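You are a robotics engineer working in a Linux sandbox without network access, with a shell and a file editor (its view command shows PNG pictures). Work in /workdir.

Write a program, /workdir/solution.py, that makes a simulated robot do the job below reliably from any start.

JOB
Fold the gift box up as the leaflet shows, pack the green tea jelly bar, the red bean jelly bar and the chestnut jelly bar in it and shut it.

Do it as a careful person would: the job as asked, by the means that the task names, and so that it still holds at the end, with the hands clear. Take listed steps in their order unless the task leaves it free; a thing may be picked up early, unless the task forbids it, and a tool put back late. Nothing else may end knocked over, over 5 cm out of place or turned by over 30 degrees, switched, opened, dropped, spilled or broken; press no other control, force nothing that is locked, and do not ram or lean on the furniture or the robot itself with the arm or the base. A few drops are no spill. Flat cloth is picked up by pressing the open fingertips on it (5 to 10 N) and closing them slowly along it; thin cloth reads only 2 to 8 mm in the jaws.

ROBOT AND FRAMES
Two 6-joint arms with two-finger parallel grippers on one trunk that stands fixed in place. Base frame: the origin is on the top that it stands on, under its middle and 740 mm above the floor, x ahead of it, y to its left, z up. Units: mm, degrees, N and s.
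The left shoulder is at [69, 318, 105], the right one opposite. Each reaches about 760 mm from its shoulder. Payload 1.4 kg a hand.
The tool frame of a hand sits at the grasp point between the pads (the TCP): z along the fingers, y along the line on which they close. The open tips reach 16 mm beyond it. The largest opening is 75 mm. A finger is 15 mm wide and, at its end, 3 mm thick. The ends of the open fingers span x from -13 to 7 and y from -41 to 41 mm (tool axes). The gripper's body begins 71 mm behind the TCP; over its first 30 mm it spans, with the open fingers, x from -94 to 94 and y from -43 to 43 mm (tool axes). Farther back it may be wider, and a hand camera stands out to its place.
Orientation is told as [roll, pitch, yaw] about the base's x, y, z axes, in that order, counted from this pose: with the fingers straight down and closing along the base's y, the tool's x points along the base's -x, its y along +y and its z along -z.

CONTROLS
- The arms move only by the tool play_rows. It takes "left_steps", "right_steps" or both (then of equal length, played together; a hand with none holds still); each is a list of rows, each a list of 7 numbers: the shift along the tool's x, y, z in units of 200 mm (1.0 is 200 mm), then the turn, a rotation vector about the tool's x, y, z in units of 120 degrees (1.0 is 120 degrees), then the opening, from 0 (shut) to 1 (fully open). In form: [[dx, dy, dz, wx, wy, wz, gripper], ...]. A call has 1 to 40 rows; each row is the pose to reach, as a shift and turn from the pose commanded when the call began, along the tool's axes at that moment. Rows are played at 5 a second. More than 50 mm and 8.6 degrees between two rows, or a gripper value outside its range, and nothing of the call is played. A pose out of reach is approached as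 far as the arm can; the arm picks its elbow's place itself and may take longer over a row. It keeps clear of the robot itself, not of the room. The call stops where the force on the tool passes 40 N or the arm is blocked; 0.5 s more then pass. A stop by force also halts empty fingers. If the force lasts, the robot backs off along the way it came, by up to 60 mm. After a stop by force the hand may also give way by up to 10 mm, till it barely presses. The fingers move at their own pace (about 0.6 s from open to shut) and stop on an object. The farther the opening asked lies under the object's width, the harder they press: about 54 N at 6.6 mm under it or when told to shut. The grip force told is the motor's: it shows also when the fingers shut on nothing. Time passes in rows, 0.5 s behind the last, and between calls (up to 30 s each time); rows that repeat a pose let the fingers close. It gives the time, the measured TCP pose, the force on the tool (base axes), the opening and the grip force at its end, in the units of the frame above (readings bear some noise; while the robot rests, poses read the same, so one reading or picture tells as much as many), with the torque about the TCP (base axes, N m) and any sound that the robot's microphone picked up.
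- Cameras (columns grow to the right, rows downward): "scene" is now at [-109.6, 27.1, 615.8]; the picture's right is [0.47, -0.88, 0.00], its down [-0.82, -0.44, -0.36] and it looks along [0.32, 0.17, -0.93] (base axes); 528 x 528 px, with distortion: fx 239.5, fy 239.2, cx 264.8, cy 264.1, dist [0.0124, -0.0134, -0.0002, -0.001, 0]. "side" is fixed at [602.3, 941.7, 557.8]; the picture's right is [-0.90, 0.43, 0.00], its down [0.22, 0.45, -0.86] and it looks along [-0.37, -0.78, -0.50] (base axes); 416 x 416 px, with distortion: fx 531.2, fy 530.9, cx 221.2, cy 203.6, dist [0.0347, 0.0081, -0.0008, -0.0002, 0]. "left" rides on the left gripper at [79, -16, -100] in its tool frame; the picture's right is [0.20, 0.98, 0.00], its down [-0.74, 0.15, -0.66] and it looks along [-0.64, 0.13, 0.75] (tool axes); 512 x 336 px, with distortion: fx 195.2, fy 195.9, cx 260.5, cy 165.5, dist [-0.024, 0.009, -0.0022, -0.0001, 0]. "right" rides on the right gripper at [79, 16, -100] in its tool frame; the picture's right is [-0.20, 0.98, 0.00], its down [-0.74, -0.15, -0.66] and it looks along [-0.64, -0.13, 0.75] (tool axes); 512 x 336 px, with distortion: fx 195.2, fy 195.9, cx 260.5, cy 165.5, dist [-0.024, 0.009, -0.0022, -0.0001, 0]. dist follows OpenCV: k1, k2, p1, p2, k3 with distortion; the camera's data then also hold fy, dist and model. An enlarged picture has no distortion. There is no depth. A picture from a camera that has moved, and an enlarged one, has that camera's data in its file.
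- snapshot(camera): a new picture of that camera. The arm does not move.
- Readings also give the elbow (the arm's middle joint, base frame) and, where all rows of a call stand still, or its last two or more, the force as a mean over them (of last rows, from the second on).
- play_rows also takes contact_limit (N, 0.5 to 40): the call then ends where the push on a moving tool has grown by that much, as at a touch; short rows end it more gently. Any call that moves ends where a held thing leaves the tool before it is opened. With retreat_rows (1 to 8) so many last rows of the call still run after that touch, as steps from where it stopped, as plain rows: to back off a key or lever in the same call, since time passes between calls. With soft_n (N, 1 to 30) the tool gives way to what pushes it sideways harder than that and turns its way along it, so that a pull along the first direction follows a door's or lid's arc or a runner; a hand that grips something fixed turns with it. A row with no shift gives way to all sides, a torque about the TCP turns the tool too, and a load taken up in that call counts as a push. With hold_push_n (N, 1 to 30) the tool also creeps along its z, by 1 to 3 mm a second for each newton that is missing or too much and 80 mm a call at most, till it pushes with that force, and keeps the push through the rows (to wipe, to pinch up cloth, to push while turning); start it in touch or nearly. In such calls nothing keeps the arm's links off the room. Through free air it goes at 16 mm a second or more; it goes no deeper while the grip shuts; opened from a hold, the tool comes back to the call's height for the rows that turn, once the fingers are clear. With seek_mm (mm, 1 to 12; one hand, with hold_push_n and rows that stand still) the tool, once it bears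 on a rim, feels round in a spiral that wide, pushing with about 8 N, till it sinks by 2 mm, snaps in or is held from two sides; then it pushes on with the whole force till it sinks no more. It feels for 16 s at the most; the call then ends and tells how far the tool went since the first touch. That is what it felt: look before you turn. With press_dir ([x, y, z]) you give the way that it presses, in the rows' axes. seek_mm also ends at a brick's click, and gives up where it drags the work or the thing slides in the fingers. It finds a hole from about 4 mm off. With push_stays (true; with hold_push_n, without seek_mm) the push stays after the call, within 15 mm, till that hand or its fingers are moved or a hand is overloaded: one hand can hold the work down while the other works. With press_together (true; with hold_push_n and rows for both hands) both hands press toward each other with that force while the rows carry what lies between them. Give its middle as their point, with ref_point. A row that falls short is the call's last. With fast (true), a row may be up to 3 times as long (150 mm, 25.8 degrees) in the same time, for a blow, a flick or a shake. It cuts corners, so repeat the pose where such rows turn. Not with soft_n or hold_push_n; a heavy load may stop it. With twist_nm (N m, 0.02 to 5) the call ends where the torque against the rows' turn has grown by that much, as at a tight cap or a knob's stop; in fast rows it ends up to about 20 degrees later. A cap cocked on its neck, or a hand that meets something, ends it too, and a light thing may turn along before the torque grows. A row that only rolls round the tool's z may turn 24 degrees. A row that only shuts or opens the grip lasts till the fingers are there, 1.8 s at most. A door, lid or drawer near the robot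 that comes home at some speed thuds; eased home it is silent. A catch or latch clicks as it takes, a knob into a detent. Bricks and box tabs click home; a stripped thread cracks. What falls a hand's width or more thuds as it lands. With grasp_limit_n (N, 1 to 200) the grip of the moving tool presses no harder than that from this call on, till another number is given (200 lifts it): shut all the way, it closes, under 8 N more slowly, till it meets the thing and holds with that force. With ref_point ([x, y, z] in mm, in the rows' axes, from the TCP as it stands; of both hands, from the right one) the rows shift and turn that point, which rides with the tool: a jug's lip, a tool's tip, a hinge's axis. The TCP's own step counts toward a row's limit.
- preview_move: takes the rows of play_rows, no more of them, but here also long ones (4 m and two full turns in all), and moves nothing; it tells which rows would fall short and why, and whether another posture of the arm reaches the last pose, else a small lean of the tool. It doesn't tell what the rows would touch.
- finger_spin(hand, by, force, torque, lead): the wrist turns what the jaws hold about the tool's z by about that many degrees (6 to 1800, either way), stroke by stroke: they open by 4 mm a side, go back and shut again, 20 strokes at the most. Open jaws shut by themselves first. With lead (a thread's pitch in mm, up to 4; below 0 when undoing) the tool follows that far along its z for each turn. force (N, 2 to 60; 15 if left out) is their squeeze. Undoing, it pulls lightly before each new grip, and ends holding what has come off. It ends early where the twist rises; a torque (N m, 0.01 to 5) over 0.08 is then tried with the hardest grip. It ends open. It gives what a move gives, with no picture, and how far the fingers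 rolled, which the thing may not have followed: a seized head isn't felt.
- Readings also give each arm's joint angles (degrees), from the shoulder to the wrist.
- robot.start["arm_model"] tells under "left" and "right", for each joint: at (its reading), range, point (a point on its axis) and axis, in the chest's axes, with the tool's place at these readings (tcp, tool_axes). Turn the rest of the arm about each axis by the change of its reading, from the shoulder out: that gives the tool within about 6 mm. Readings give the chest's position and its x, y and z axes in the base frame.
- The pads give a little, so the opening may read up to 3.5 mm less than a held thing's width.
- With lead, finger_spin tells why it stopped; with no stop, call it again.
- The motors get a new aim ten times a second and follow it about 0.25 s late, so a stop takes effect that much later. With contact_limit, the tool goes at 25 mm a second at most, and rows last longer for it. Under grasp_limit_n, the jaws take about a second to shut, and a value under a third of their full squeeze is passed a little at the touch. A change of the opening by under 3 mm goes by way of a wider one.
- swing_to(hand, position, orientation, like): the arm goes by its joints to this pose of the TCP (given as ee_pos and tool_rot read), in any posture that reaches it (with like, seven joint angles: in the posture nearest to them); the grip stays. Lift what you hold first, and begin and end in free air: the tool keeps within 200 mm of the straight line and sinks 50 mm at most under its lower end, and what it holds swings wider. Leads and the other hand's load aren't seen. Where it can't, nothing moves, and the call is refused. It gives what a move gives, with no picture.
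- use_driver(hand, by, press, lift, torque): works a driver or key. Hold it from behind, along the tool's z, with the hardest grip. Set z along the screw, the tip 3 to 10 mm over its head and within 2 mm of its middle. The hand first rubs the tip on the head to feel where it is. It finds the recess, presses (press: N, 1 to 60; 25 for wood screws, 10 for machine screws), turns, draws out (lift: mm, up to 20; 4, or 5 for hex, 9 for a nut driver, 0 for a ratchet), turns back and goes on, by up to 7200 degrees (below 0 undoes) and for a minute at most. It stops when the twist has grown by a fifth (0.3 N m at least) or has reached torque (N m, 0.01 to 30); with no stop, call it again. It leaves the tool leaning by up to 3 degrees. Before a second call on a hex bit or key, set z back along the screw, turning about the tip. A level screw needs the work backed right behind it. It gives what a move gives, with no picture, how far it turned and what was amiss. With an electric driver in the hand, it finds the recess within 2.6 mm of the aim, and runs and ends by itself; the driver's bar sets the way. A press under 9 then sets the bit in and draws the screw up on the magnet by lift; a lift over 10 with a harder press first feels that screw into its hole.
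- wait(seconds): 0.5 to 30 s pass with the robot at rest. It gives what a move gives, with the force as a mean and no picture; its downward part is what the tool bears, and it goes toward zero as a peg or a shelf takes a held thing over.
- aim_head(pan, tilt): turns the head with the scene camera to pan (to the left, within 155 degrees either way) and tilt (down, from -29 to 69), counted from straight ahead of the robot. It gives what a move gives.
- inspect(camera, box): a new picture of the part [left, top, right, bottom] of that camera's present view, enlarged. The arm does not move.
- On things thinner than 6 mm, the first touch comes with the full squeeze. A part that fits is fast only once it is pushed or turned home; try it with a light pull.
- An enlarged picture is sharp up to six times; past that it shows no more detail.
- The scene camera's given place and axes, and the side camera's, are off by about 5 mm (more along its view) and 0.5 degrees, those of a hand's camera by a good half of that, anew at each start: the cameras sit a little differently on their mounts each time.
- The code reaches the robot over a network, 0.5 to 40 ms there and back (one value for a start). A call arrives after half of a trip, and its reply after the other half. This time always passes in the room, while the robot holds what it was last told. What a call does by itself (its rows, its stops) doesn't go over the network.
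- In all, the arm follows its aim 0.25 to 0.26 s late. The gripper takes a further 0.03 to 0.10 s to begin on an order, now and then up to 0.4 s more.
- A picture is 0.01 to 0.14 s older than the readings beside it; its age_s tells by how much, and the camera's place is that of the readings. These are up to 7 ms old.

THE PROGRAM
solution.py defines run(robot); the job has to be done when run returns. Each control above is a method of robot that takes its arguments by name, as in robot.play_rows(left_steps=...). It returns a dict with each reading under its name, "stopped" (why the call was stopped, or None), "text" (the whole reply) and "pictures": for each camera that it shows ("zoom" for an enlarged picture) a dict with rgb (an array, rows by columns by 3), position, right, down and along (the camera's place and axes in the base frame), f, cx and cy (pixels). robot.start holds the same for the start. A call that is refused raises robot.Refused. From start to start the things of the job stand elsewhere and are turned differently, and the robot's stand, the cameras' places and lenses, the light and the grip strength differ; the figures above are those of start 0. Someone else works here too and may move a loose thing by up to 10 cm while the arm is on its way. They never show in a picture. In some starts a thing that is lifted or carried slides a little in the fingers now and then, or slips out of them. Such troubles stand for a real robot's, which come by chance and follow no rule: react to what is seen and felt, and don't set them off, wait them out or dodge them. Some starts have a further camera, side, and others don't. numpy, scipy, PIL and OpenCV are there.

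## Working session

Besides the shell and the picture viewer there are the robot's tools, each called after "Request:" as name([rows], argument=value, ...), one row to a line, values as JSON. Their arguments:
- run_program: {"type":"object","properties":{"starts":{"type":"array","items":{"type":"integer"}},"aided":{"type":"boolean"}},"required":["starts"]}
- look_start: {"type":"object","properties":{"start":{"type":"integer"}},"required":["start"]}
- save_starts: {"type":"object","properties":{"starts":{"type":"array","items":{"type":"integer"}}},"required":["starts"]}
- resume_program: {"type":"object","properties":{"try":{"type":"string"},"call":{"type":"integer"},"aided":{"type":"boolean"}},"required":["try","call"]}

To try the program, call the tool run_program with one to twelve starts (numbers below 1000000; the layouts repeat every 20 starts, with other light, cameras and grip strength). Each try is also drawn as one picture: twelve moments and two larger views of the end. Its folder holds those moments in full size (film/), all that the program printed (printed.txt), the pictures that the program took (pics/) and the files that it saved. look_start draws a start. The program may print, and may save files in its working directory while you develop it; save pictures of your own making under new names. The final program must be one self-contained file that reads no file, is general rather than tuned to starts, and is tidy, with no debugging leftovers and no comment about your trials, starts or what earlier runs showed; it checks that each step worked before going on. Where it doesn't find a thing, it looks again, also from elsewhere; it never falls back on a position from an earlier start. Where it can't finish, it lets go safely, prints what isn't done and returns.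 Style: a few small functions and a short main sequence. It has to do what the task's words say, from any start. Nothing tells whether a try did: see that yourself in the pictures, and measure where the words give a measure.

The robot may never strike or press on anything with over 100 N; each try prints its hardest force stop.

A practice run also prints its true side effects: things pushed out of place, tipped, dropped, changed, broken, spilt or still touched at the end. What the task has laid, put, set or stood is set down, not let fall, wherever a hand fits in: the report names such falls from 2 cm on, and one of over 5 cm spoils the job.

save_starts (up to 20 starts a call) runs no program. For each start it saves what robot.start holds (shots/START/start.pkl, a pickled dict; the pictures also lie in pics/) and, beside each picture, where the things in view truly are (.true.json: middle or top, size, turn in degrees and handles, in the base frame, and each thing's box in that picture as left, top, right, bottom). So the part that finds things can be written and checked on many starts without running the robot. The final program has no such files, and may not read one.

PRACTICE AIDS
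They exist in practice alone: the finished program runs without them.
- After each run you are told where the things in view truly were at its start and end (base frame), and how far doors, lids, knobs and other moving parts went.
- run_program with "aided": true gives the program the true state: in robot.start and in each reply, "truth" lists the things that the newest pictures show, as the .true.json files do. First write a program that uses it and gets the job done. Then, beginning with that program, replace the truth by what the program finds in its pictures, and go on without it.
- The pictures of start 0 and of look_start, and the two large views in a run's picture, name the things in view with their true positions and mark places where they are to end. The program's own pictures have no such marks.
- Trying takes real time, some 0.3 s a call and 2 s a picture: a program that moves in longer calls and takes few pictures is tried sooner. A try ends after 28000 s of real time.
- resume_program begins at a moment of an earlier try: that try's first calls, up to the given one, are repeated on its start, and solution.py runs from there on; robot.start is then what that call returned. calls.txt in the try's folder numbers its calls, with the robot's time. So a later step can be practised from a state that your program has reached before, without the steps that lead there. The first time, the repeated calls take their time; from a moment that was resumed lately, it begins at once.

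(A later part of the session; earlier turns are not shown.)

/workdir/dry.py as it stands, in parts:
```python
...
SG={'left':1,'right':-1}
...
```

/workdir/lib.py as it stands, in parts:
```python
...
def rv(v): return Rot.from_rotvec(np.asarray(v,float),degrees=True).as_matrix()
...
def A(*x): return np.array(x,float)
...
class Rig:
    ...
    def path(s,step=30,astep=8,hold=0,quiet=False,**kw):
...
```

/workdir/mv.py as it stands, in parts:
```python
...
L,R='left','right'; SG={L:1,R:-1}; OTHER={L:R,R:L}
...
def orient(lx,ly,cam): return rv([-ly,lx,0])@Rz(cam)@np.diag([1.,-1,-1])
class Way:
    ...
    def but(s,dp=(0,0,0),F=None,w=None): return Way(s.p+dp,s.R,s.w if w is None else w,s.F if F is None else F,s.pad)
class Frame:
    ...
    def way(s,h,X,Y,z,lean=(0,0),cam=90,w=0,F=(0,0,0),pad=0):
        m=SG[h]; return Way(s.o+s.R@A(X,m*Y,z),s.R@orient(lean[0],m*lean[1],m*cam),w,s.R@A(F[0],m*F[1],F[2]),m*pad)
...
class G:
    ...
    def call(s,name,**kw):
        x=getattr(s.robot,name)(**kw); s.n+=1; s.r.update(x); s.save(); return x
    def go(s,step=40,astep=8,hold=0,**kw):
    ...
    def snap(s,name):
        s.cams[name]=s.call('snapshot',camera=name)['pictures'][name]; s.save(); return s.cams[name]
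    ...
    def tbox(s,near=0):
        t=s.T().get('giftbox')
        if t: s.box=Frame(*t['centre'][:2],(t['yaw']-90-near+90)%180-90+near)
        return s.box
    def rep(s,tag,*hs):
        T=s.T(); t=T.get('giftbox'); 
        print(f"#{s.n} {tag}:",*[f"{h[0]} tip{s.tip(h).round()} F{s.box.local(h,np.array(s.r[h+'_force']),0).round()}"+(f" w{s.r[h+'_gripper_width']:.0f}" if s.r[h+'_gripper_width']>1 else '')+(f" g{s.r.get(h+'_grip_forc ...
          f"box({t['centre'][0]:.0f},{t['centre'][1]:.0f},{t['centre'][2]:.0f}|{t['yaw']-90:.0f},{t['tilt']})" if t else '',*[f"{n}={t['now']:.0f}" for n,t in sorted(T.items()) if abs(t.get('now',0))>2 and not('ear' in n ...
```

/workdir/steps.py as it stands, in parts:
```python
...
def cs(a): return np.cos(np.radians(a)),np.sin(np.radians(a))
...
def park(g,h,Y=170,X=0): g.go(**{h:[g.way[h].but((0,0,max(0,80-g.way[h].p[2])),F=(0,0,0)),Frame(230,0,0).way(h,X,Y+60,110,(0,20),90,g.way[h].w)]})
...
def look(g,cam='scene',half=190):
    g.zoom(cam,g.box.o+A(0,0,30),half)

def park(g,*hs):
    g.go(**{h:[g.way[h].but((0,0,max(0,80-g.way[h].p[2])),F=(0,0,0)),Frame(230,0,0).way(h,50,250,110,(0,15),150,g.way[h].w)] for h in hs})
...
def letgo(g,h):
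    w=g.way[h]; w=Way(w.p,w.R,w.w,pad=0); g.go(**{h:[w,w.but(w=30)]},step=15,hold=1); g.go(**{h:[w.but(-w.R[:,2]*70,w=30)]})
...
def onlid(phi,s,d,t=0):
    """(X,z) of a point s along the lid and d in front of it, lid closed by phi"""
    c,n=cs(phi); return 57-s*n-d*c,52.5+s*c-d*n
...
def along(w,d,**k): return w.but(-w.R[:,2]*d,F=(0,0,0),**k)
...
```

Request:
resume_program(try="048_start0", call=155, aided=true)

```text
start 0: the program ran to its end; ended at 416 s after 67 calls; force stops 0; side effects: none; picture: runs/049_start0/film.png
truly, at the start (base frame, mm): gift box middle [205.0, 98.0, 1.0], turned 85.0 degrees; green tea jelly bar middle [217.0, 413.0, 13.0], turned 3.0 degrees; gift box inside top [201.0, 98.0, 2.0], turned 85.0 degrees; red bean jelly bar middle [217.0, 485.0, 13.0], turned -4.0 degrees; chestnut jelly bar middle [217.0, 557.0, 13.0], turned 2.0 degrees; sweets tray middle [217.0, 485.0, 6.0], turned 0.0 degrees; gift box left front ear middle [275.0, -26.0, 1.0], turned to -0.0 degrees (shut 90.0, open 0.0); gift box left inner wall middle [190.0, -80.0, 1.0], turned to 0.0 degrees (shut 90.0, open 0.0); gift box left wall top middle [192.0, -52.0, 1.0], turned to 0.0 degrees (shut 90.0, open 0.0); gift box left outer wall middle [195.0, -24.0, 1.0], turned to -0.0 degrees (shut 90.0, open 0.0); gift box right inner wall middle [221.0, 275.0, 1.0], turned to 0.0 degrees (shut 90.0, open 0.0); gift box right wall top middle [218.0, 248.0, 1.0], turned to 0.0 degrees (shut 90.0, open 0.0); gift box left back ear middle [115.0, -13.0, 1.0], turned to 0.0 degrees (shut 90.0, open 0.0); gift box front wall middle [287.0, 91.0, 1.0], turned to 0.0 degrees (shut 90.0, open 0.0); gift box right outer wall middle [216.0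, 219.0, 1.0], turned to 0.0 degrees (shut 90.0, open 0.0); gift box right back ear middle [135.0, 222.0, 1.0], turned to 0.0 degrees (shut 90.0, open 0.0)
truly, at the end (base frame, mm): gift box middle [195.0, -57.0, 1.0], turned -60.0 degrees; green tea jelly bar middle [217.0, 413.0, 13.0], turned 3.0 degrees; gift box inside top [199.0, -55.0, 2.0], turned -60.0 degrees; red bean jelly bar middle [217.0, 485.0, 13.0], turned -4.0 degrees; chestnut jelly bar middle [217.0, 557.0, 13.0], turned 2.0 degrees; gift box left lid wing middle [187.0, 37.0, 110.0], turned to 94.2 degrees (shut 90.0, open 0.0); gift box right wall top middle [243.0, -138.0, 53.0], turned to 88.6 degrees (shut 90.0, open 0.0); gift box lid middle [247.0, -27.0, 108.0], turned to 2.4 degrees (shut 90.0, open 0.0); gift box tuck flap middle [240.0, -31.0, 184.0], turned to 24.2 degrees (shut 90.0, open 0.0); gift box right front ear middle [215.0, -154.0, 26.0], turned to 89.5 degrees (shut 90.0, open 0.0); gift box right lid wing middle [274.0, -111.0, 110.0], turned to 94.4 degrees (shut 90.0, open 0.0); gift box right outer wall middle [244.0, -140.0, 27.0], turned to 89.5 degrees (shut 90.0, open 0.0); gift box right inner wall middle [241.0, -136.0, 28.0], turned to 90.5 degrees (shut 90.0, open 0.0); gift box right back ear middle [271.0, -121.0, 27.0], turned to 89.5 degrees (shut 90.0, open 0.0); gift box left wall top middle [148.0, 24.0, 53.0], turned to 89.3 degrees (shut 90.0, open 0.0); gift box left back ear middle [176.0, 40.0, 27.0], turned to 89.5 degrees (shut 90.0, open 0.0)
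truly, parts that move: gift box left front ear turns from 90 (shut) to 0 (open) degrees: -0 at the start, -0 to 89.5 on the way, 89.5 at the end; gift box left inner wall turns from 90 (shut) to 0 (open) degrees: 0 at the start, 0 to 102.7 on the way, 89.9 at the end; gift box left wall top turns from 90 (shut) to 0 (open) degrees: 0 at the start, 0 to 89.3 on the way, 89.3 at the end; gift box left outer wall turns from 90 (shut) to 0 (open) degrees: -0 at the start, -0 to 89.7 on the way, 89.5 at the end; gift box right inner wall turns from 90 (shut) to 0 (open) degrees: 0 at the start, 0 to 103.4 on the way, 90.5 at the end; gift box right wall top turns from 90 (shut) to 0 (open) degrees: 0 at the start, 0 to 88.7 on the way, 88.6 at the end; gift box left back ear turns from 90 (shut) to 0 (open) degrees: 0 at the start, 0 to 89.5 on the way, 89.5 at the end; gift box front wall turns from 90 (shut) to 0 (open) degrees: 0 at the start, 0 to 91.5 on the way, 89.5 at the end
87 front=90
#190 grip: l tip[ 49.  41. 193.] F[-1.  0.  1.] w1 g54 box(272,-39,1|-180,0) Linner=90 Llidwing=95 Louter=90 Lwalltop=89 Rlidwing=94 back=87 front=89 lid=5 tuckflap=13
#192 bent: l tip[102.  44. 144.] F[-2.  2.  1.] w1 g54 box(273,-40,1|-181,0) Linner=90 Louter=90 Lwalltop=89 Rlidwing=94 Rwalltop=89 back=84 front=89 lid=-34 tuckflap=114
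#194 back: l tip[ 61.  42. 179.] F[ 0. -2.  0.] g54 box(273,-40,1|-181,0) Linner=90 Llidwing=95 Louter=89 Lwalltop=89 Rlidwing=94 back=84 front=89 lid=-7 tuckflap=64
#196 rest: l tip[ 31.  68. 205.] F[ 0. -1.  0.] w40 box(273,-40,1|-181,0) Linner=90 Llidwing=95 Louter=89 Lwalltop=89 Rlidwing=94 back=84 front=89 lid=-11 tuckflap=60
#199 fork: l tip[ 49.  27. 138.] F[ 1. -1.  1.] w40 box(273,-40,1|-181,0) Linner=90 Louter=89 Lwalltop=89 Rlidwing=94 Rwalltop=89 back=84 front=89 lid=-8 tuckflap=60
#201 pinch: l tip[ 70.  27. 135.] F[ 1.  1. -1.] w2 g8 box(273,-40,1|-180,0) Linner=90 Llidwing=95 Louter=90 Lwalltop=89 Rlidwing=94 Rwalltop=89 front=90 lid=-3 tuckflap=2
#203 dwell: l tip[ 41.  29. 134.] F[1. 0. 1.] w2 g7 box(273,-39,1|-180,0) Linner=90 Llidwing=95 Louter=90 Lwalltop=89 Rlidwing=94 Rwalltop=89 front=90 lid=16 tuckflap=3
#204 rest: l tip[ 19.  61. 204.] F[-1.  1. -2.] w56 box(273,-39,1|-180,0) Linner=90 Llidwing=95 Louter=90 Lwalltop=89 Rlidwing=94 back=87 front=90 lid=2 tuckflap=20
#209 stop: r tip[-54.  48.  49.] F[ 1. -0. 11.] g41 box(273,-39,1|-180,0) Linner=90 Llidwing=95 Louter=90 Lwalltop=89 Rlidwing=94 back=87 front=90 tuckflap=20
#211 shut30: l tip[ 12.  59. 132.] F[ 2. -0.  1.] g42 box(254,-38,18|-175,17) Linner=90 Louter=90 Lwalltop=89 Rlidwing=94 Rwalltop=89 front=90 tuckflap=21
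#213 shut50: l tip[-11.  60. 113.] F[ 2. -1.  0.] g41 box(214,-41,1|-157,0) Linner=90 Llidwing=94 Louter=90 Lwalltop=89 Rlidwing=94 back=87 front=90 lid=3 tuckflap=21
#216 shut68: l tip[-24.  61.  90.] F[ 1. -1.  0.] g41 box(206,-45,1|-154,0) Linner=90 Llidwing=94 Louter=90 Lwalltop=89 Rlidwing=94 Rwalltop=89 back=87 lid=3 tuckflap=21
#218 shut: l tip[-29.  60.  62.] F[-0.  1.  0.] g41 box(196,-56,1|-150,0) Linner=90 Llidwing=94 Louter=90 Lwalltop=89 Rinner=90 Rlidwing=94 Rwalltop=89 back=87 lid=3
#219 press: l tip[-31.  69.  49.] F[-1. -0.  0.] g42 box(196,-57,1|-150,0) Linner=90 Llidwing=94 Louter=90 Lwalltop=89 Rinner=90 Rlidwing=94 Rwalltop=89 back=87 lid=2
#221 rest: l tip[-34.  74. 127.] F[ 0. -0.  0.] g42 box(195,-57,1|-150,0) Linner=90 Llidwing=94 Louter=90 Lwalltop=89 Rlidwing=94 Rwalltop=89 lid=2 tuckflap=24
```

```bash
cd /workdir && head -c 4500 runs/049_start0/printed.txt | cut -c1-230; python3 viz.py last 5 300
```

```text
!! ['heard: click, click'] None
#158 click: r tip[-13.  89.  49.] F[-1.  1. 16.] g42 box(269,-37,1|-178,0) Linner=91 Louter=90 Lwalltop=89 Rwalltop=89 back=88 front=89
#163 grab: l tip[-56.  62.  27.] F[-0. -0. 16.] w2 g54 box(270,-38,1|-180,0) Lwalltop=89 Rinner=90 Router=90 Rwalltop=89 back=88 front=89
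#165 wing40: r tip[ 36. 111.  90.] F[ 1. -0. -0.] g42 box(270,-38,1|-180,0) Linner=91 Llidwing=35 Louter=90 Lwalltop=89 Rinner=90 Router=90 Rwalltop=89 front=89
#168 wing85: r tip[26. 89. 95.] F[1. 2. 1.] w44 box(270,-38,3|-180,3) Linner=91 Llidwing=105 Louter=90 Lwalltop=89 Rinner=90 Router=90 Rwalltop=89 front=92
#170 wing150: r tip[47. 62. 93.] F[-1.  1.  0.] w28 box(270,-38,3|-180,2) Linner=91 Llidwing=168 Lwalltop=89 Rinner=90 Router=90 Rwalltop=89 front=91 lid=-5
#172 pinch: r tip[52. 60. 91.] F[ 0.  4. -0.] w5 g55 box(270,-38,2|-180,1) Linner=90 Llidwing=172 Lwalltop=89 Rinner=90 Router=90 Rwalltop=89 front=90 lid=2
#173 rest: r tip[ 23. 151. 129.] F[-1. -1. -0.] w44 box(270,-38,2|-180,1) Llidwing=95 Louter=90 Lwalltop=89 Rinner=90 Router=90 Rwalltop=89 back=88 front=90
#179 grab: r tip[-57.  58.  24.] F[ 0. -0. 15.] w1 g54 box(271,-37,2|-179,1) Linner=90 Llidwing=95 Louter=90 Lwalltop=89 Rinner=90 back=88 front=90
#181 wing40: l tip[ 31. 114.  96.] F[ 3.  0. -0.] g39 box(271,-37,2|-179,1) Linner=90 Louter=90 Lwalltop=89 Rinner=90 Rlidwing=48 Router=90 Rwalltop=89 front=90
#183 wing85: l tip[ 23.  92. 100.] F[2. 2. 2.] w44 box(271,-38,2|-179,1) Linner=90 Louter=90 Lwalltop=89 Rinner=90 Rlidwing=86 Router=90 Rwalltop=89 front=91
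#185 wing150: l tip[ 48.  66. 100.] F[-2.  3.  0.] w29 box(272,-38,2|-180,1) Linner=90 Louter=90 Lwalltop=89 Rinner=90 Rlidwing=142 Rwalltop=89 front=90 lid=-4
#187 pinch: l tip[ 57.  65. 102.] F[0. 8. 2.] w4 g54 box(273,-39,1|-181,0) Linner=90 Louter=90 Lwalltop=89 Rinner=90 Rlidwing=172 Rwalltop=89 front=90 lid=4
#188 rest: l tip[ 24. 154. 133.] F[ 1. -1. -0.] w44 box(273,-39,1|-180,0) Linner=90 Llidwing=95 Louter=90 Lwalltop=89 Rlidwing=94 Rwalltop=89 back=87 front=90
#190 grip: l tip[ 49.  41. 193.] F[-1.  0.  1.] w1 g54 box(272,-39,1|-180,0) Linner=90 Llidwing=95 Louter=90 Lwalltop=89 Rlidwing=94 back=87 front=89 lid=5 tuckflap=13
#192 bent: l tip[102.  44. 144.] F[-2.  2.  1.] w1 g54 box(273,-40,1|-181,0) Linner=90 Louter=90 Lwalltop=89 Rlidwing=94 Rwalltop=89 back=84 front=89 lid=-34 tuckflap=114
#194 back: l tip[ 61.  42. 179.] F[ 0. -2.  0.] g54 box(273,-40,1|-181,0) Linner=90 Llidwing=95 Louter=89 Lwalltop=89 Rlidwing=94 back=84 front=89 lid=-7 tuckflap=64
#196 rest: l tip[ 31.  68. 205.] F[ 0. -1.  0.] w40 box(273,-40,1|-181,0) Linner=90 Llidwing=95 Louter=89 Lwalltop=89 Rlidwing=94 back=84 front=89 lid=-11 tuckflap=60
#199 fork: l tip[ 49.  27. 138.] F[ 1. -1.  1.] w40 box(273,-40,1|-181,0) Linner=90 Louter=89 Lwalltop=89 Rlidwing=94 Rwalltop=89 back=84 front=89 lid=-8 tuckflap=60
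#201 pinch: l tip[ 70.  27. 135.] F[ 1.  1. -1.] w2 g8 box(273,-40,1|-180,0) Linner=90 Llidwing=95 Louter=90 Lwalltop=89 Rlidwing=94 Rwalltop=89 front=90 lid=-3 tuckflap=2
#203 dwell: l tip[ 41.  29. 134.] F[1. 0. 1.] w2 g7 box(273,-39,1|-180,0) Linner=90 Llidwing=95 Louter=90 Lwalltop=89 Rlidwing=94 Rwalltop=89 front=90 lid=16 tuckflap=3
#204 rest: l tip[ 19.  61. 204.] F[-1.  1. -2.] w56 box(273,-39,1|-180,0) Linner=90 Llidwing=95 Louter=90 Lwalltop=89 Rlidwing=94 back=87 front=90 lid=2 tuckflap=20
#209 stop: r tip[-54.  48.  49.] F[ 1. -0. 11.] g41 box(273,-39,1|-180,0) Linner=90 Llidwing=95 Louter=90 Lwalltop=89 Rlidwing=94 back=87 front=90 tuckflap=20
#211 shut30: l tip[ 12.  59. 132.] F[ 2. -0.  1.] g42 box(254,-38,18|-175,17) Linner=90 Louter=90 Lwalltop=89 Rlidwing=94 Rwalltop=89 front=90 tuckflap=21
#213 shut50: l tip[-11.  60. 113.] F[ 2. -1.  0.] g41 box(214,-41,1|-157,0) Linner=90 Llidwing=94 Louter=90 Lwalltop=89 Rlidwing=94 back=87 front=90 lid=3 tuckflap=21
#216 shut68: l tip[-24.  61.  90.] F[ 1. -1.  0.] g41 box(206,-45,1|-154,0) Linner=90 Llidwing=94 Louter=90 Lwalltop=89 Rlidwing=94 Rwalltop=89 back=87 lid=3 tuckflap=21
#218 shut: l tip[-29.  60.  62.] F[-0.  1.  0.] g41 box(196,-56,1|-150,0) Linner=90 Llidwing=94 Louter=90 Lwalltop=89 Rinner=90 Rlidwing=94 Rwalltop=89 back=87 lid=3
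#219 press: l tip[-31.  69.  49.] F[-1. -0.  0.] g42 box(196,-57,1|-150,0) Linner=90 Llidwing=94 Louter=90 Lwalltop=89 Rinner=90 Rlidwing=94 Rwalltop=89 back=87 lid=2
#221 rest: l tip[-34.  74. 127.] F[ 0. -0.  0.] g42 box(195,-57,1|-150,0) Linner=90 Llidwing=94 Louter=90 Lwalltop=89 Rlidwing=94 Rwall
runs/049_start0 18
```

View /workdir/tmp/a.png

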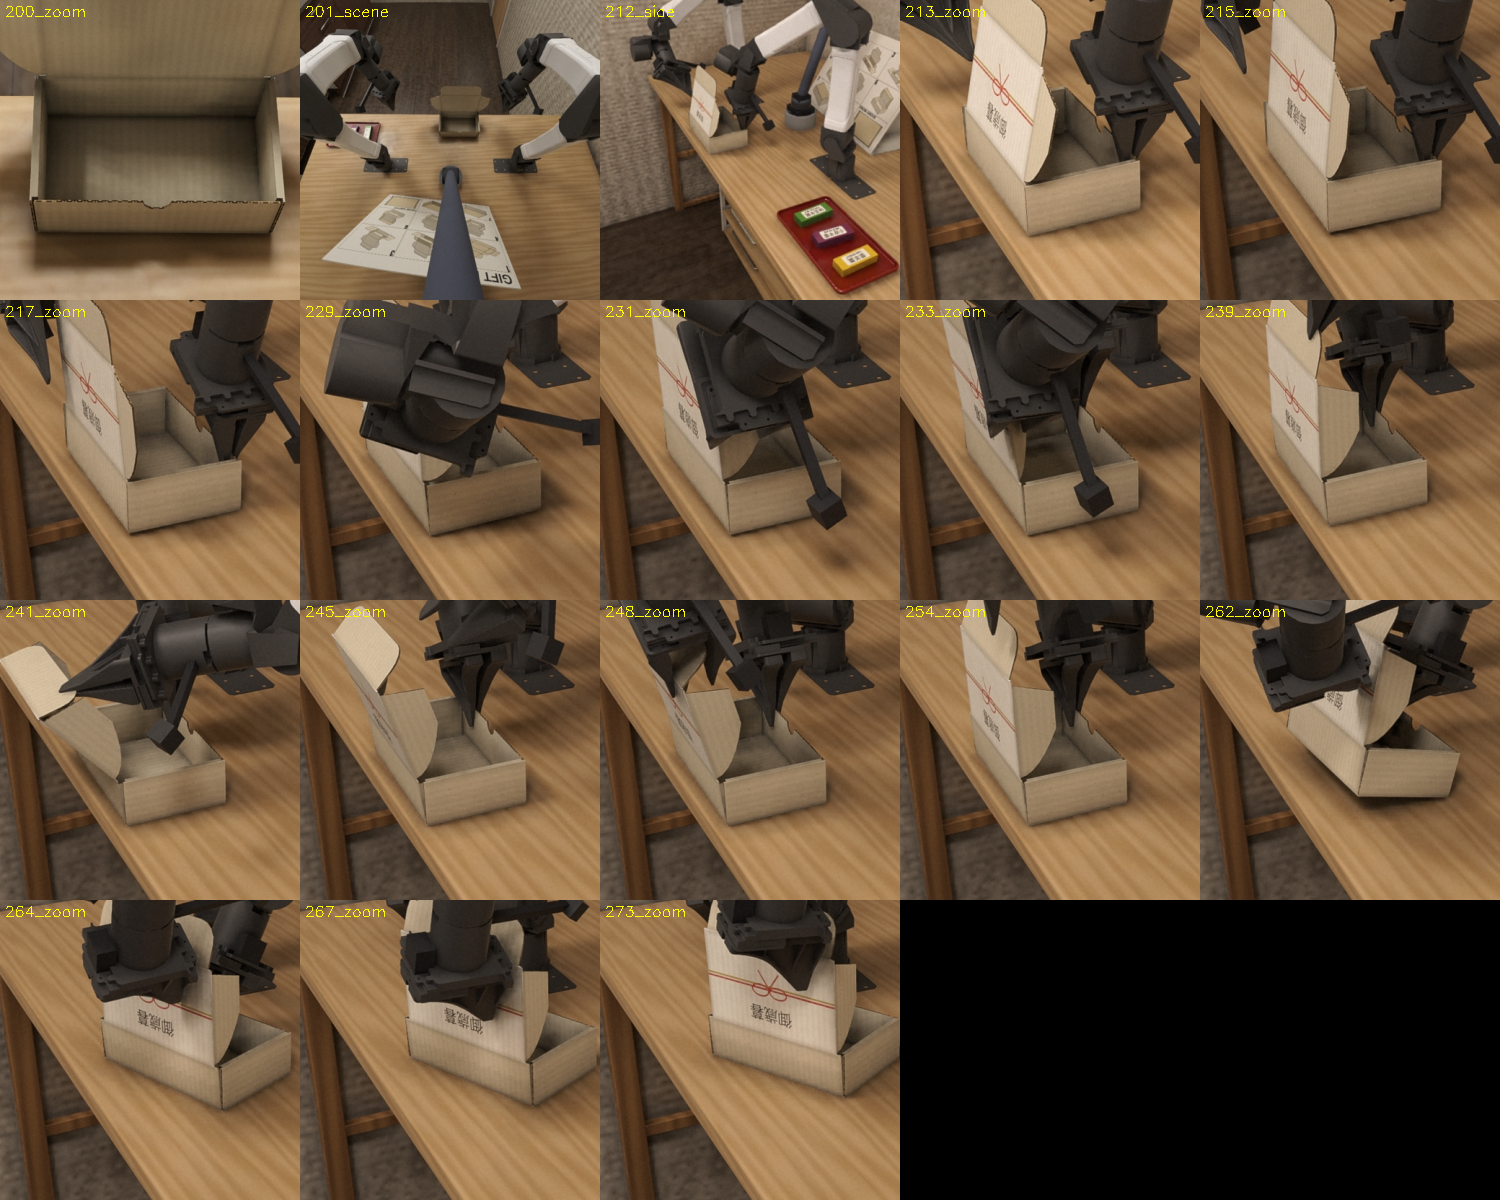

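```bash
cd /workdir
cat >> steps.py <<'E'
def forkway(g,h,phi,s,d,w,F=0,ly=52):
    X,z=onlid(phi,s,d); c,n=cs(phi); w_=g.box.way(h,X,15+(s-80)*.6,z,(0,0),90,w,(F*n,0,-F*c),pad=-1); w_.R=g.box.R@rv([0,-phi,0])@orient(0,ly*SG[h],90*SG[h]); return w_
def fork(g,h,phi=-10):
    W=lambda *a: forkway(g,h,phi,*a)
    g.go(**{h:[W(160,40,70).but(g.box.R@A(0,SG[h]*40,0)),W(155,22,70),W(140,22,70)]}); g.go(**{h:[W(120,27,66),W(108,30,62)]},step=14); g.rep('fork',h); look(g,'side',170)
    g.go(**{h:[W(90,26,52),W(80,18,38)]},step=14); g.rep('fork',h)
    g.go(**{h:[W(80,2,0)]},step=10,hold=2); g.rep('pinch',h)
def lower(g,h):
    g.go(**{h:[forkway(g,h,p,80,2,0,5) for p in (0,10,20,30,40,50,60,66)]},step=15); g.rep('lower',h); look(g,'side',170); g.call('wait',seconds=10); g.rep('dwell',h)
    W=lambda *a: forkway(g,h,38,*a)
    g.go(**{h:[forkway(g,h,52,80,2,0,2),W(80,2,0)]},step=15); g.rep('back',h)
    g.go(**{h:[W(80,18,38),W(92,27,52),W(110,30,60),W(125,30,60),along(W(125,30,60),40)]},step=20); g.rep('rest',h); look(g,'side',170)
E
cat > solution.py <<'E'
import sys; sys.path.insert(0,'/workdir')
from steps import *
def run(robot):
    g=G(robot,at=('049',196)); g.snap('scene'); B=g.tbox()
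    fork(g,L); letgo(g,R); park(g,R); lower(g,L)
E
python3 dry.py 273 -40 180
```

```text
sim s 29 calls 10
```

```bash
cd /workdir && cat >> steps.py <<'E'
def shutway(g,h,phi,N=1.8,s=85):
    I=lambda *v: np.interp(phi,[0,30,60,90],v); X,z=onlid(phi,s,-3); c,n=cs(phi); T=.4*N*(phi<70)
    return g.box.way(h,X,20,z,(I(14,8,0,-5),I(55,40,25,15)),180,0,(-N*c+T*n,0,-N*n-T*c))
def shut(g,h):
    B=g.box
    w=shutway(g,h,20,0); g.go(**{h:[w.but(B.R@A(-10,SG[h]*110,20)),w.but(B.R@A(0,SG[h]*20,10)),w]})
    for As in ((30,40),(50,60),(68,76)):
        g.go(**{h:[shutway(g,h,a) for a in As]},step=15); g.rep(f'shut{As[-1]}',h); look(g,'side',170)
    g.go(**{h:[shutway(g,h,a) for a in (84,90)]},step=12,hold=2); g.rep('shut',h)
    g.go(**{h:[shutway(g,h,91,7)]},step=12,hold=3); g.rep('press',h)
    g.go(**{h:[along(g.way[h],70)]},step=20); g.call('wait',seconds=3); g.rep('rest',h); look(g,'side',170)
E
sed -i 's/lower(g,L)$/lower(g,L); g.tbox(); shut(g,L)/' solution.py; python3 dry.py 273 -40 180
```

```text
sim s 45 calls 18
```

Request:
resume_program(try="049_start0", call=196, aided=true)

```text
start 0: the program ran to its end; ended at 416 s after 29 calls; force stops 0; side effects: none; picture: runs/050_start0/film.png
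truly, at the start (base frame, mm): gift box middle [205.0, 98.0, 1.0], turned 85.0 degrees; green tea jelly bar middle [217.0, 413.0, 13.0], turned 3.0 degrees; gift box inside top [201.0, 98.0, 2.0], turned 85.0 degrees; red bean jelly bar middle [217.0, 485.0, 13.0], turned -4.0 degrees; chestnut jelly bar middle [217.0, 557.0, 13.0], turned 2.0 degrees; sweets tray middle [217.0, 485.0, 6.0], turned 0.0 degrees; gift box left front ear middle [275.0, -26.0, 1.0], turned to -0.0 degrees (shut 90.0, open 0.0); gift box left inner wall middle [190.0, -80.0, 1.0], turned to 0.0 degrees (shut 90.0, open 0.0); gift box left wall top middle [192.0, -52.0, 1.0], turned to 0.0 degrees (shut 90.0, open 0.0); gift box left outer wall middle [195.0, -24.0, 1.0], turned to -0.0 degrees (shut 90.0, open 0.0); gift box right inner wall middle [221.0, 275.0, 1.0], turned to 0.0 degrees (shut 90.0, open 0.0); gift box right wall top middle [218.0, 248.0, 1.0], turned to 0.0 degrees (shut 90.0, open 0.0); gift box left back ear middle [115.0, -13.0, 1.0], turned to 0.0 degrees (shut 90.0, open 0.0); gift box front wall middle [287.0, 91.0, 1.0], turned to 0.0 degrees (shut 90.0, open 0.0); gift box right outer wall middle [216.0, 219.0, 1.0], turned to 0.0 degrees (shut 90.0, open 0.0); gift box right back ear middle [135.0, 222.0, 1.0], turned to 0.0 degrees (shut 90.0, open 0.0)
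truly, at the end (base frame, mm): gift box middle [240.0, -34.0, 1.0], turned -75.0 degrees; green tea jelly bar middle [217.0, 413.0, 13.0], turned 3.0 degrees; gift box inside top [244.0, -33.0, 2.0], turned -75.0 degrees; red bean jelly bar middle [217.0, 485.0, 13.0], turned -4.0 degrees; chestnut jelly bar middle [217.0, 557.0, 13.0], turned 2.0 degrees; gift box lid middle [259.0, -29.0, 90.0], turned to 52.5 degrees (shut 90.0, open 0.0); gift box tuck flap middle [199.0, -44.0, 135.0], turned to 19.8 degrees (shut 90.0, open 0.0); gift box left lid wing middle [224.0, 51.0, 77.0], turned to 94.3 degrees (shut 90.0, open 0.0); gift box left wall top middle [217.0, 57.0, 53.0], turned to 89.3 degrees (shut 90.0, open 0.0); gift box left inner wall middle [217.0, 54.0, 28.0], turned to 89.9 degrees (shut 90.0, open 0.0); gift box back wall middle [296.0, -19.0, 27.0], turned to 85.2 degrees (shut 90.0, open 0.0); gift box left back ear middle [249.0, 65.0, 27.0], turned to 89.4 degrees (shut 90.0, open 0.0); gift box left outer wall middle [216.0, 59.0, 27.0], turned to 89.5 degrees (shut 90.0, open 0.0); gift box right lid wing middle [267.0, -116.0, 77.0], turned to 94.5 degrees (shut 90.0, open 0.0); gift box front wall middle [186.0, -48.0, 27.0], turned to 89.3 degrees (shut 90.0, open 0.0); gift box right wall top middle [264.0, -124.0, 53.0], turned to 88.7 degrees (shut 90.0, open 0.0)
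truly, parts that move: gift box left front ear turns from 90 (shut) to 0 (open) degrees: -0 at the start, -0 to 89.5 on the way, 89.5 at the end; gift box left inner wall turns from 90 (shut) to 0 (open) degrees: 0 at the start, 0 to 89.9 on the way, 89.9 at the end; gift box left wall top turns from 90 (shut) to 0 (open) degrees: 0 at the start, 0 to 89.3 on the way, 89.3 at the end; gift box left outer wall turns from 90 (shut) to 0 (open) degrees: -0 at the start, -0 to 89.5 on the way, 89.5 at the end; gift box right inner wall turns from 90 (shut) to 0 (open) degrees: 0 at the start, 0 to 97.8 on the way, 90.5 at the end; gift box right wall top turns from 90 (shut) to 0 (open) degrees: 0 at the start, 0 to 88.7 on the way, 88.7 at the end; gift box left back ear turns from 90 (shut) to 0 (open) degrees: 0 at the start, 0 to 89.5 on the way, 89.4 at the end; gift box front wall turns from 90 (shut) to 0 (open) degrees: 0 at the start, 0 to 91.5 on the way, 89.3 at the end
#199 fork: l tip[ 45.  34. 168.] F[ 1. -1.  1.] w62 box(273,-40,1|-181,0) Linner=90 Llidwing=95 Louter=89 Lwalltop=89 Rlidwing=94 back=84 front=89 lid=-11 tuckflap=60
#202 fork: l tip[ 53.  17. 145.] F[-0.  0.  1.] w38 box(273,-40,1|-181,0) Linner=90 Llidwing=95 Louter=90 Lwalltop=89 Rlidwing=94 back=84 front=89 lid=-10 tuckflap=59
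#203 pinch: l tip[ 74.  18. 144.] F[0. 1. 2.] w2 g27 box(273,-40,1|-181,0) Linner=90 Llidwing=95 Louter=90 Lwalltop=89 Rlidwing=94 back=85 front=89 lid=-4 tuckflap=3
#207 lower: l tip[-5. 26. 89.] F[0. 1. 3.] w1 g27 box(299,-33,1|-177,0) Llidwing=95 Rinner=90 Rlidwing=94 Router=90 Rwalltop=89 back=85 front=89 lid=72
#209 dwell: l tip[-5. 26. 89.] F[-0.  1.  2.] w1 g27 box(299,-33,1|-177,0) Llidwing=95 Rinner=90 Rlidwing=94 Router=89 Rwalltop=89 back=85 front=89 lid=72
#210 back: l tip[  7.  16. 124.] F[0. 0. 0.] w1 g27 box(282,-43,1|-181,0) Llidwing=95 Rinner=90 Rlidwing=94 Router=89 Rwalltop=89 back=85 front=89 lid=45
#211 rest: l tip[-60.  74. 155.] F[-0. -0. -0.] w60 box(282,-43,1|-181,0) Linner=90 Llidwing=95 Louter=89 Lwalltop=89 Rlidwing=94 Rwalltop=89 lid=43 tuckflap=20
#215 shut40: l tip[ -1.  25. 118.] F[1. 0. 1.] g37 box(274,-42,1|-178,0) Llidwing=95 Rinner=90 Rlidwing=94 Router=89 Rwalltop=89 back=85 front=89 lid=46 tuckflap=20
#217 shut60: l tip[-16.  26.  99.] F[ 2. -0.  2.] g37 box(256,-44,1|-169,0) Llidwing=94 Rinner=90 Rlidwing=94 Router=89 Rwalltop=89 back=85 front=89 lid=53 tuckflap=20
#219 shut76: l tip[-27.  24.  80.] F[1. 0. 2.] g38 box(255,-44,1|-169,0) Llidwing=94 Rinner=90 Rlidwing=94 Router=89 Rwalltop=89 back=85 front=89 lid=70 tuckflap=20
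#221 shut: l tip[-31.  23.  63.] F[-0. -0.  2.] g38 box(255,-44,1|-169,0) Llidwing=94 Rinner=90 Rlidwing=94 Router=89 Rwalltop=89 back=85 front=89 lid=85 tuckflap=20
#222 press: l tip[-31.  29.  53.] F[ 0. -1.  4.] g38 box(256,-39,1|-169,0) Llidwing=94 Rinner=90 Rlidwing=94 Router=90 Rwalltop=89 back=85 front=89 lid=93 tuckflap=16
#224 rest: l tip[-34.  40. 124.] F[ 1.  0. -0.] g38 box(240,-34,1|-165,0) Llidwing=94 Rinner=90 Rlidwing=94 Router=90 Rwalltop=89 back=85 front=89 lid=52 tuckflap=20
```

```bash
cd /workdir && python3 viz.py last 4 380 "-7:"
```

```text
runs/050_start0 7
```

View /workdir/tmp/a.png

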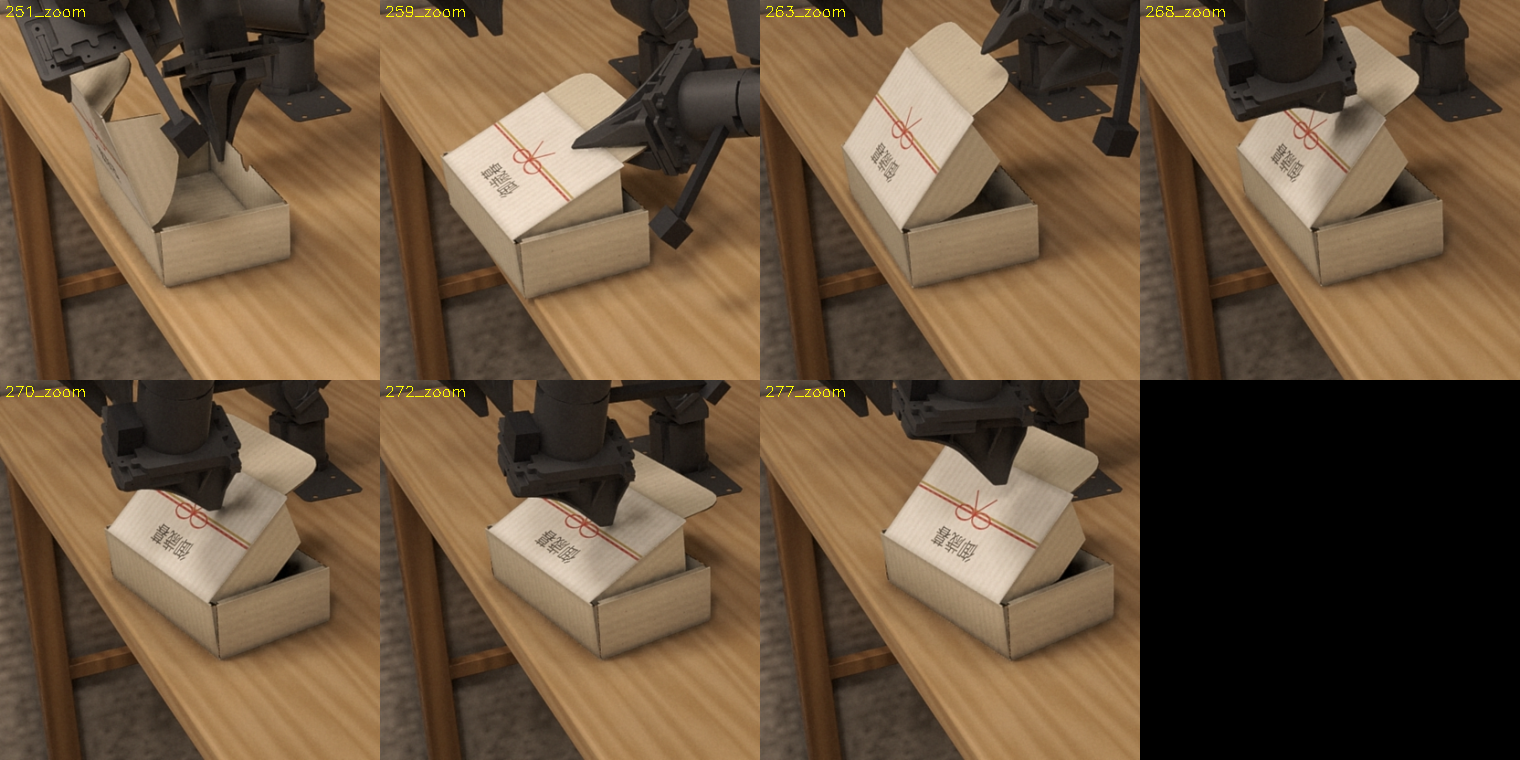

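```bash
cd /workdir && cat >> steps.py <<'E'
def fork(g,h,phi=-19):
    W=lambda *a: forkway(g,h,phi,*a)
    g.go(**{h:[W(160,40,70).but(g.box.R@A(0,SG[h]*40,0)),W(152,20,60),W(138,20,60)]}); g.go(**{h:[W(120,27,56),W(108,30,56)]},step=14); g.rep('fork',h); look(g,'side',170)
    g.go(**{h:[W(90,26,50),W(80,18,38)]},step=14); g.rep('fork',h)
    g.go(**{h:[W(80,2,0)]},step=10,hold=2); g.rep('pinch',h)
def lower(g,h):
    g.go(**{h:[forkway(g,h,p,80,2,0,2) for p in (0,10,20,30,40,50,58)]},step=15); g.rep('lower',h); look(g,'side',170); g.call('wait',seconds=10); g.rep('dwell',h)
    W=lambda *a: forkway(g,h,32,*a)
    g.go(**{h:[forkway(g,h,46,80,2,0,1),W(80,2,0)]},step=15); g.rep('back',h)
    g.go(**{h:[W(80,18,38),W(92,27,52),W(110,30,60),W(125,30,60),along(W(125,30,60),40)]},step=20); g.rep('rest',h); look(g,'side',170)
E
python3 dry.py 273 -40 180
```

```text
sim s 46 calls 18WARN ['fork:222', 'run:5'] 13 rows {'lJ4': (-1, 10)}
```

Request:
resume_program(try="049_start0", call=196, aided=true)

```text
start 0: the program crashed; ended at 400 s after 18 calls; force stops 0; side effects: none; picture: runs/051_start0/film.png
truly, at the start (base frame, mm): gift box middle [205.0, 98.0, 1.0], turned 85.0 degrees; green tea jelly bar middle [217.0, 413.0, 13.0], turned 3.0 degrees; gift box inside top [201.0, 98.0, 2.0], turned 85.0 degrees; red bean jelly bar middle [217.0, 485.0, 13.0], turned -4.0 degrees; chestnut jelly bar middle [217.0, 557.0, 13.0], turned 2.0 degrees; sweets tray middle [217.0, 485.0, 6.0], turned 0.0 degrees; gift box left front ear middle [275.0, -26.0, 1.0], turned to -0.0 degrees (shut 90.0, open 0.0); gift box left inner wall middle [190.0, -80.0, 1.0], turned to 0.0 degrees (shut 90.0, open 0.0); gift box left wall top middle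 [192.0, -52.0, 1.0], turned to 0.0 degrees (shut 90.0, open 0.0); gift box left outer wall middle [195.0, -24.0, 1.0], turned to -0.0 degrees (shut 90.0, open 0.0); gift box right inner wall middle [221.0, 275.0, 1.0], turned to 0.0 degrees (shut 90.0, open 0.0); gift box right wall top middle [218.0, 248.0, 1.0], turned to 0.0 degrees (shut 90.0, open 0.0); gift box left back ear middle [115.0, -13.0, 1.0], turned to 0.0 degrees (shut 90.0, open 0.0); gift box front wall middle [287.0, 91.0, 1.0], turned to 0.0 degrees (shut 90.0, open 0.0); gift box right outer wall middle [216.0, 219.0, 1.0], turned to 0.0 degrees (shut 90.0, open 0.0); gift box right back ear middle [135.0, 222.0, 1.0], turned to 0.0 degrees (shut 90.0, open 0.0)
truly, at the end (base frame, mm): gift box middle [178.0, -94.0, 1.0], turned -40.0 degrees; green tea jelly bar middle [217.0, 413.0, 13.0], turned 3.0 degrees; gift box inside top [180.0, -90.0, 2.0], turned -40.0 degrees; red bean jelly bar middle [217.0, 485.0, 13.0], turned -4.0 degrees; chestnut jelly bar middle [217.0, 557.0, 13.0], turned 2.0 degrees; gift box left lid wing middle [141.0, -3.0, 111.0], turned to 94.2 degrees (shut 90.0, open 0.0); gift box right wall top middle [250.0, -153.0, 53.0], turned to 88.7 degrees (shut 90.0, open 0.0); gift box left wall top middle [106.0, -34.0, 53.0], turned to 89.3 degrees (shut 90.0, open 0.0); gift box right front ear middle [230.0, -178.0, 26.0], turned to 89.5 degrees (shut 90.0, open 0.0); gift box right lid wing middle [273.0, -113.0, 111.0], turned to 94.4 degrees (shut 90.0, open 0.0); gift box tuck flap middle [209.0, -56.0, 175.0], turned to 60.1 degrees (shut 90.0, open 0.0); gift box right outer wall middle [252.0, -155.0, 27.0], turned to 89.4 degrees (shut 90.0, open 0.0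); gift box right inner wall middle [248.0, -151.0, 28.0], turned to 90.5 degrees (shut 90.0, open 0.0); gift box left back ear middle [128.0, -8.0, 28.0], turned to 89.4 degrees (shut 90.0, open 0.0); gift box left outer wall middle [104.0, -32.0, 27.0], turned to 89.4 degrees (shut 90.0, open 0.0); gift box lid middle [219.0, -44.0, 108.0], turned to 2.0 degrees (shut 90.0, open 0.0)
truly, parts that move: gift box left front ear turns from 90 (shut) to 0 (open) degrees: -0 at the start, -0 to -0 on the way, -0 at the end; gift box left inner wall turns from 90 (shut) to 0 (open) degrees: 0 at the start, 0 to 0 on the way, 0 at the end; gift box left wall top turns from 90 (shut) to 0 (open) degrees: 0 at the start, 0 to 89.3 on the way, 89.3 at the end; gift box left outer wall turns from 90 (shut) to 0 (open) degrees: -0 at the start, -0 to 89.4 on the way, 89.4 at the end; gift box right inner wall turns from 90 (shut) to 0 (open) degrees: 0 at the start, 0 to 90.5 on the way, 90.5 at the end; gift box right wall top turns from 90 (shut) to 0 (open) degrees: 0 at the start, 0 to 88.7 on the way, 88.7 at the end; gift box left back ear turns from 90 (shut) to 0 (open) degrees: 0 at the start, 0 to 89.4 on the way, 89.4 at the end; gift box front wall turns from 90 (shut) to 0 (open) degrees: 0 at the start, 0 to 89.4 on the way, 89.3 at the end
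 1. -1.  8.] g42 box(179,-94,2|-130,1) Linner=90 Llidwing=94 Louter=89 Lwalltop=89 Rlidwing=94 back=84 lid=14 tuckflap=62
#209 dwell: l tip[ -1.   7. 143.] F[ 1. -2.  7.] g42 box(178,-93,2|-130,1) Linner=90 Llidwing=94 Louter=89 Lwalltop=89 Rlidwing=94 back=84 lid=14 tuckflap=62
#210 back: l tip[ 12.  16. 126.] F[-0.  0. -0.] g42 box(178,-94,1|-130,0) Linner=90 Llidwing=94 Louter=89 Lwalltop=89 Rlidwing=94 back=84 tuckflap=60
#211 rest: l tip[-48.  75. 166.] F[-0. -1. -0.] w60 box(178,-94,1|-130,0) Linner=90 Llidwing=94 Louter=89 Lwalltop=89 Rlidwing=94 back=84 front=89 tuckflap=60
IK! left [ 91.8   5.5 153.4] [ 97.9 -35.9 135.3  43.4 122.1 138.9] 0
IK! left [104.6   8.2 154.4] [ 93.4 -37.3 135.8  40.6 121.  119.8] 0
IK! left [ 98.2   6.8 153.9] [ 95.6 -36.7 135.6  42.1 121.7 129.3] 0
IK! left [ 91.8   5.5 153.4] [ 97.9 -35.9 135.3  43.4 122.1 138.9] 0
IK! left [167.1 -44.7 143.4] [ 76.2 -23.3 132.9  26.  108.  120.8] 0
IK! left [116.9 -11.3 150.1] [ 89.2 -32.9 135.5  36.6 116.7 131.2] 0
IK! left [142.  -28.  146.7] [ 82.  -28.5 134.6  30.8 112.  125.3] 0
IK! left [167.1 -44.7 143.4] [ 76.2 -23.3 132.9  26.  108.  120.8] 0
IK! left [182.4 -57.6 133.4] [ 73.3 -19.  132.5  21.4 106.  118.7] 0
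IK! left [182.4 -57.6 133.4] [ 73.3 -19.  132.5  21.4 106.  118.7] 0
!! ['left hand out of reach, approached as far as the arm can: row 5 (row 5: joint 6 at its end (1 is at the shoulder); short by 9.0 mm and 8.0 degrees)'] None
#214 STOP: l tip[ 34. 123. 157.] F[-0.  0.  1.] w2 r tip[-52. 177. 109.] F[ 0. -1. -1.] w30 box(178,-94,1|-130,0) Linner=90 Llidwing=94 Louter=89 Lwalltop=89 Rlidwing=94 Router=89 Rwalltop=89 tuckflap=60
Traceback (most recent call last):
  File "solution.py", line 5, in run
    fork(g,L); letgo(g,R); park(g,R); lower(g,L); g.tbox(); shut(g,L)
                                                            ~~~~^^^^^
  File "/workdir/steps.py", line 214, in shut
    w=shutway(g,h,20,0); g.go(**{h:[w.but(B.R@A(-10,SG[h]*110,20)),w.but(B.R@A(0,SG[h]*20,10)),w]})
                         ~~~~^^^^^^^^^^^^^^^^^^^^^^^^^^^^^^^^^^^^^^^^^^^^^^^^^^^^^^^^^^^^^^^^^^^^^^
  File "/workdir/mv.py", line 74, in go
    if s.strict: s.rep('STOP',L,R); raise SystemError('stop')
                                    ^^^^^^^^^^^^^^^^^^^^^^^^^
SystemError: stop
```

```bash
cd /workdir && head -5 runs/051_start0/printed.txt; python3 viz.py last 3 480 "-3:"
```

```text
IK! left [346.1  61.7 216.8] [ 19.   27.2  57.5  90.5  37.4 -59.3] 0
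IK! left [346.1  61.7 216.8] [ 19.   27.2  57.5  90.5  37.4 -59.3] 0
#199 fork: l tip[ 65.  34. 173.] F[ 2. -1.  2.] w56 box(273,-40,1|-181,0) Linner=90 Llidwing=95 Louter=89 Lwalltop=89 Rlidwing=94 back=84 front=89 tuckflap=68
#202 fork: l tip[ 67.  17. 144.] F[2. 0. 2.] w38 box(273,-40,1|-181,0) Linner=90 Llidwing=95 Louter=90 Lwalltop=89 Rlidwing=94 back=84 front=89 lid=6 tuckflap=60
#203 pinch: l tip[ 81.  17. 137.] F[-1. -0. -0.] g42 box(273,-40,1|-181,0) Linner=90 Llidwing=95 Louter=90 Lwalltop=89 Rlidwing=94 back=84 front=89 tuckflap=60
runs/051_start0 3
```

View /workdir/tmp/a.png

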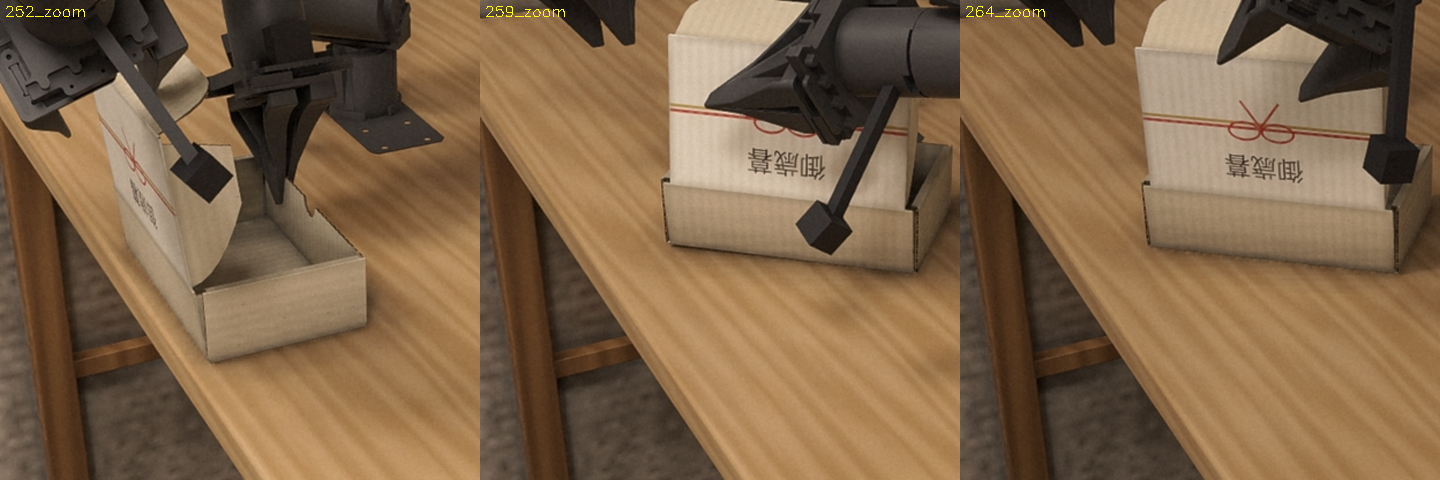

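```bash
cd /workdir && cat boxm.py; python3 -c "
from chk import *
print(K[L].rng, K[L].at)"; ls start0/pics shots/0/pics; ls runs/002_start0/pics | head -30
```

```text
import numpy as np
from lib import rv
def mirror(P): return [(u,-v) for u,v in P]
# flat outline of each panel in the box frame (u toward front wall, v left); hinge point, hinge axis (+ = folding up), parent
def panels():
    P={}
    P['base']=(None,None,None,[(56,95.5),(-56,95.5),(-56,-95.5),(56,-95.5)])
    P['front']=('base',(56,0),(0,-1),[(56,93),(107.5,93),(107.5,10.5),(100,7.5),(97,0),(100,-7.5),(107.5,-10.5),(107.5,-93),(56,-93)])
    P['back']=('base',(-56,0),(0,1),[(-56,93),(-107.5,93),(-107.5,-93),(-56,-93)])
    P['lid']=('back',(-107.5,0),(0,1),[(-107.5,88),(-216,88),(-216,-88),(-107.5,-88)])
    P['tuck']=('lid',(-216,0),(0,1),[(-216,83),(-241,83),(-252,80),(-260,72),(-263,61),(-263,-61),(-260,-72),(-252,-80),(-241,-83),(-216,-83)])
    for n,s in (('L',1),('R',-1)):
        f=lambda Q:[(u,s*v) for u,v in Q]
        P['fear'+n]=('front',(0,93*s),(s,0),f([(58,93),(58,141),(62,144.5),(90.5,144.5),(104,120),(106,93)]))
        P['bear'+n]=('back',(0,93*s),(s,0),f([(-58,93),(-58,141),(-62,144.5),(-90.5,144.5),(-104,120),(-106,93)]))
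        P['outer'+n]=('base',(0,95.5*s),(s,0),f([(56.5,95.5),(56.5,147),(-56.5,147),(-56.5,95.5)]))
        P['top'+n]=('outer'+n,(0,147*s),(s,0),f([(54,147),(53.7,152),(-53.7,152),(-54,147)]))
        P['inner'+n]=('top'+n,(0,152*s),(s,0),f([(53.7,152),(51,202),(-51,202),(-53.7,152)]))
        P['wing'+n]=('lid',(0,88*s),(s,0),f([(-109.5,88),(-110.5,94),(-114,101),(-121,109),(-131,117),(-143,124.5),(-155,131),(-196,131),(-212,88)]))
    return P
PAN=panels()
def frames(ang):
    F={}
    for n,(par,pt,ax,_) in PAN.items():
        if par is None: F[n]=(np.eye(3),np.zeros(3)); continue
        R,t=F[par]; Q=rv(np.array([*ax,0.])*ang.get(n,0)); p=np.array([*pt,1.])
        F[n]=(R@Q,t+R@(p-Q@p))
    return F
def outlines(ang,x,y,yaw,z=2.):
    Rb=rv([0,0,yaw]); c=np.array([x,y,0.])
    return {n:(np.array([[u,v,z] for u,v in PAN[n][3]])@R.T+t)@Rb.T+c for n,(R,t) in frames(ang).items()}
[[-148.  173.]
 [ -88.  118.]
 [   2.  175.]
 [ -88.   88.]
 [   2.  178.]
 [-118.  118.]] [-62.2  21.3  82.3  75.1  90.3 -62. ]
shots/0/pics:
000_left.json
000_left.png
000_left.true.json
000_right.json
000_right.png
000_right.true.json
000_scene.json
000_scene.png
000_scene.true.json
000_side.json
000_side.png
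000_side.true.json

start0/pics:
000_left.json
000_left.png
000_right.json
000_right.png
000_scene.json
000_scene.png
000_side.json
000_side.png
000_left.json
000_left.png
000_right.json
000_right.png
000_scene.json
000_scene.png
000_side.json
000_side.png
002_zoom.json
002_zoom.png
003_zoom.json
003_zoom.png
004_zoom.json
004_zoom.png
006_scene.json
006_scene.png
008_scene.json
008_scene.png
```

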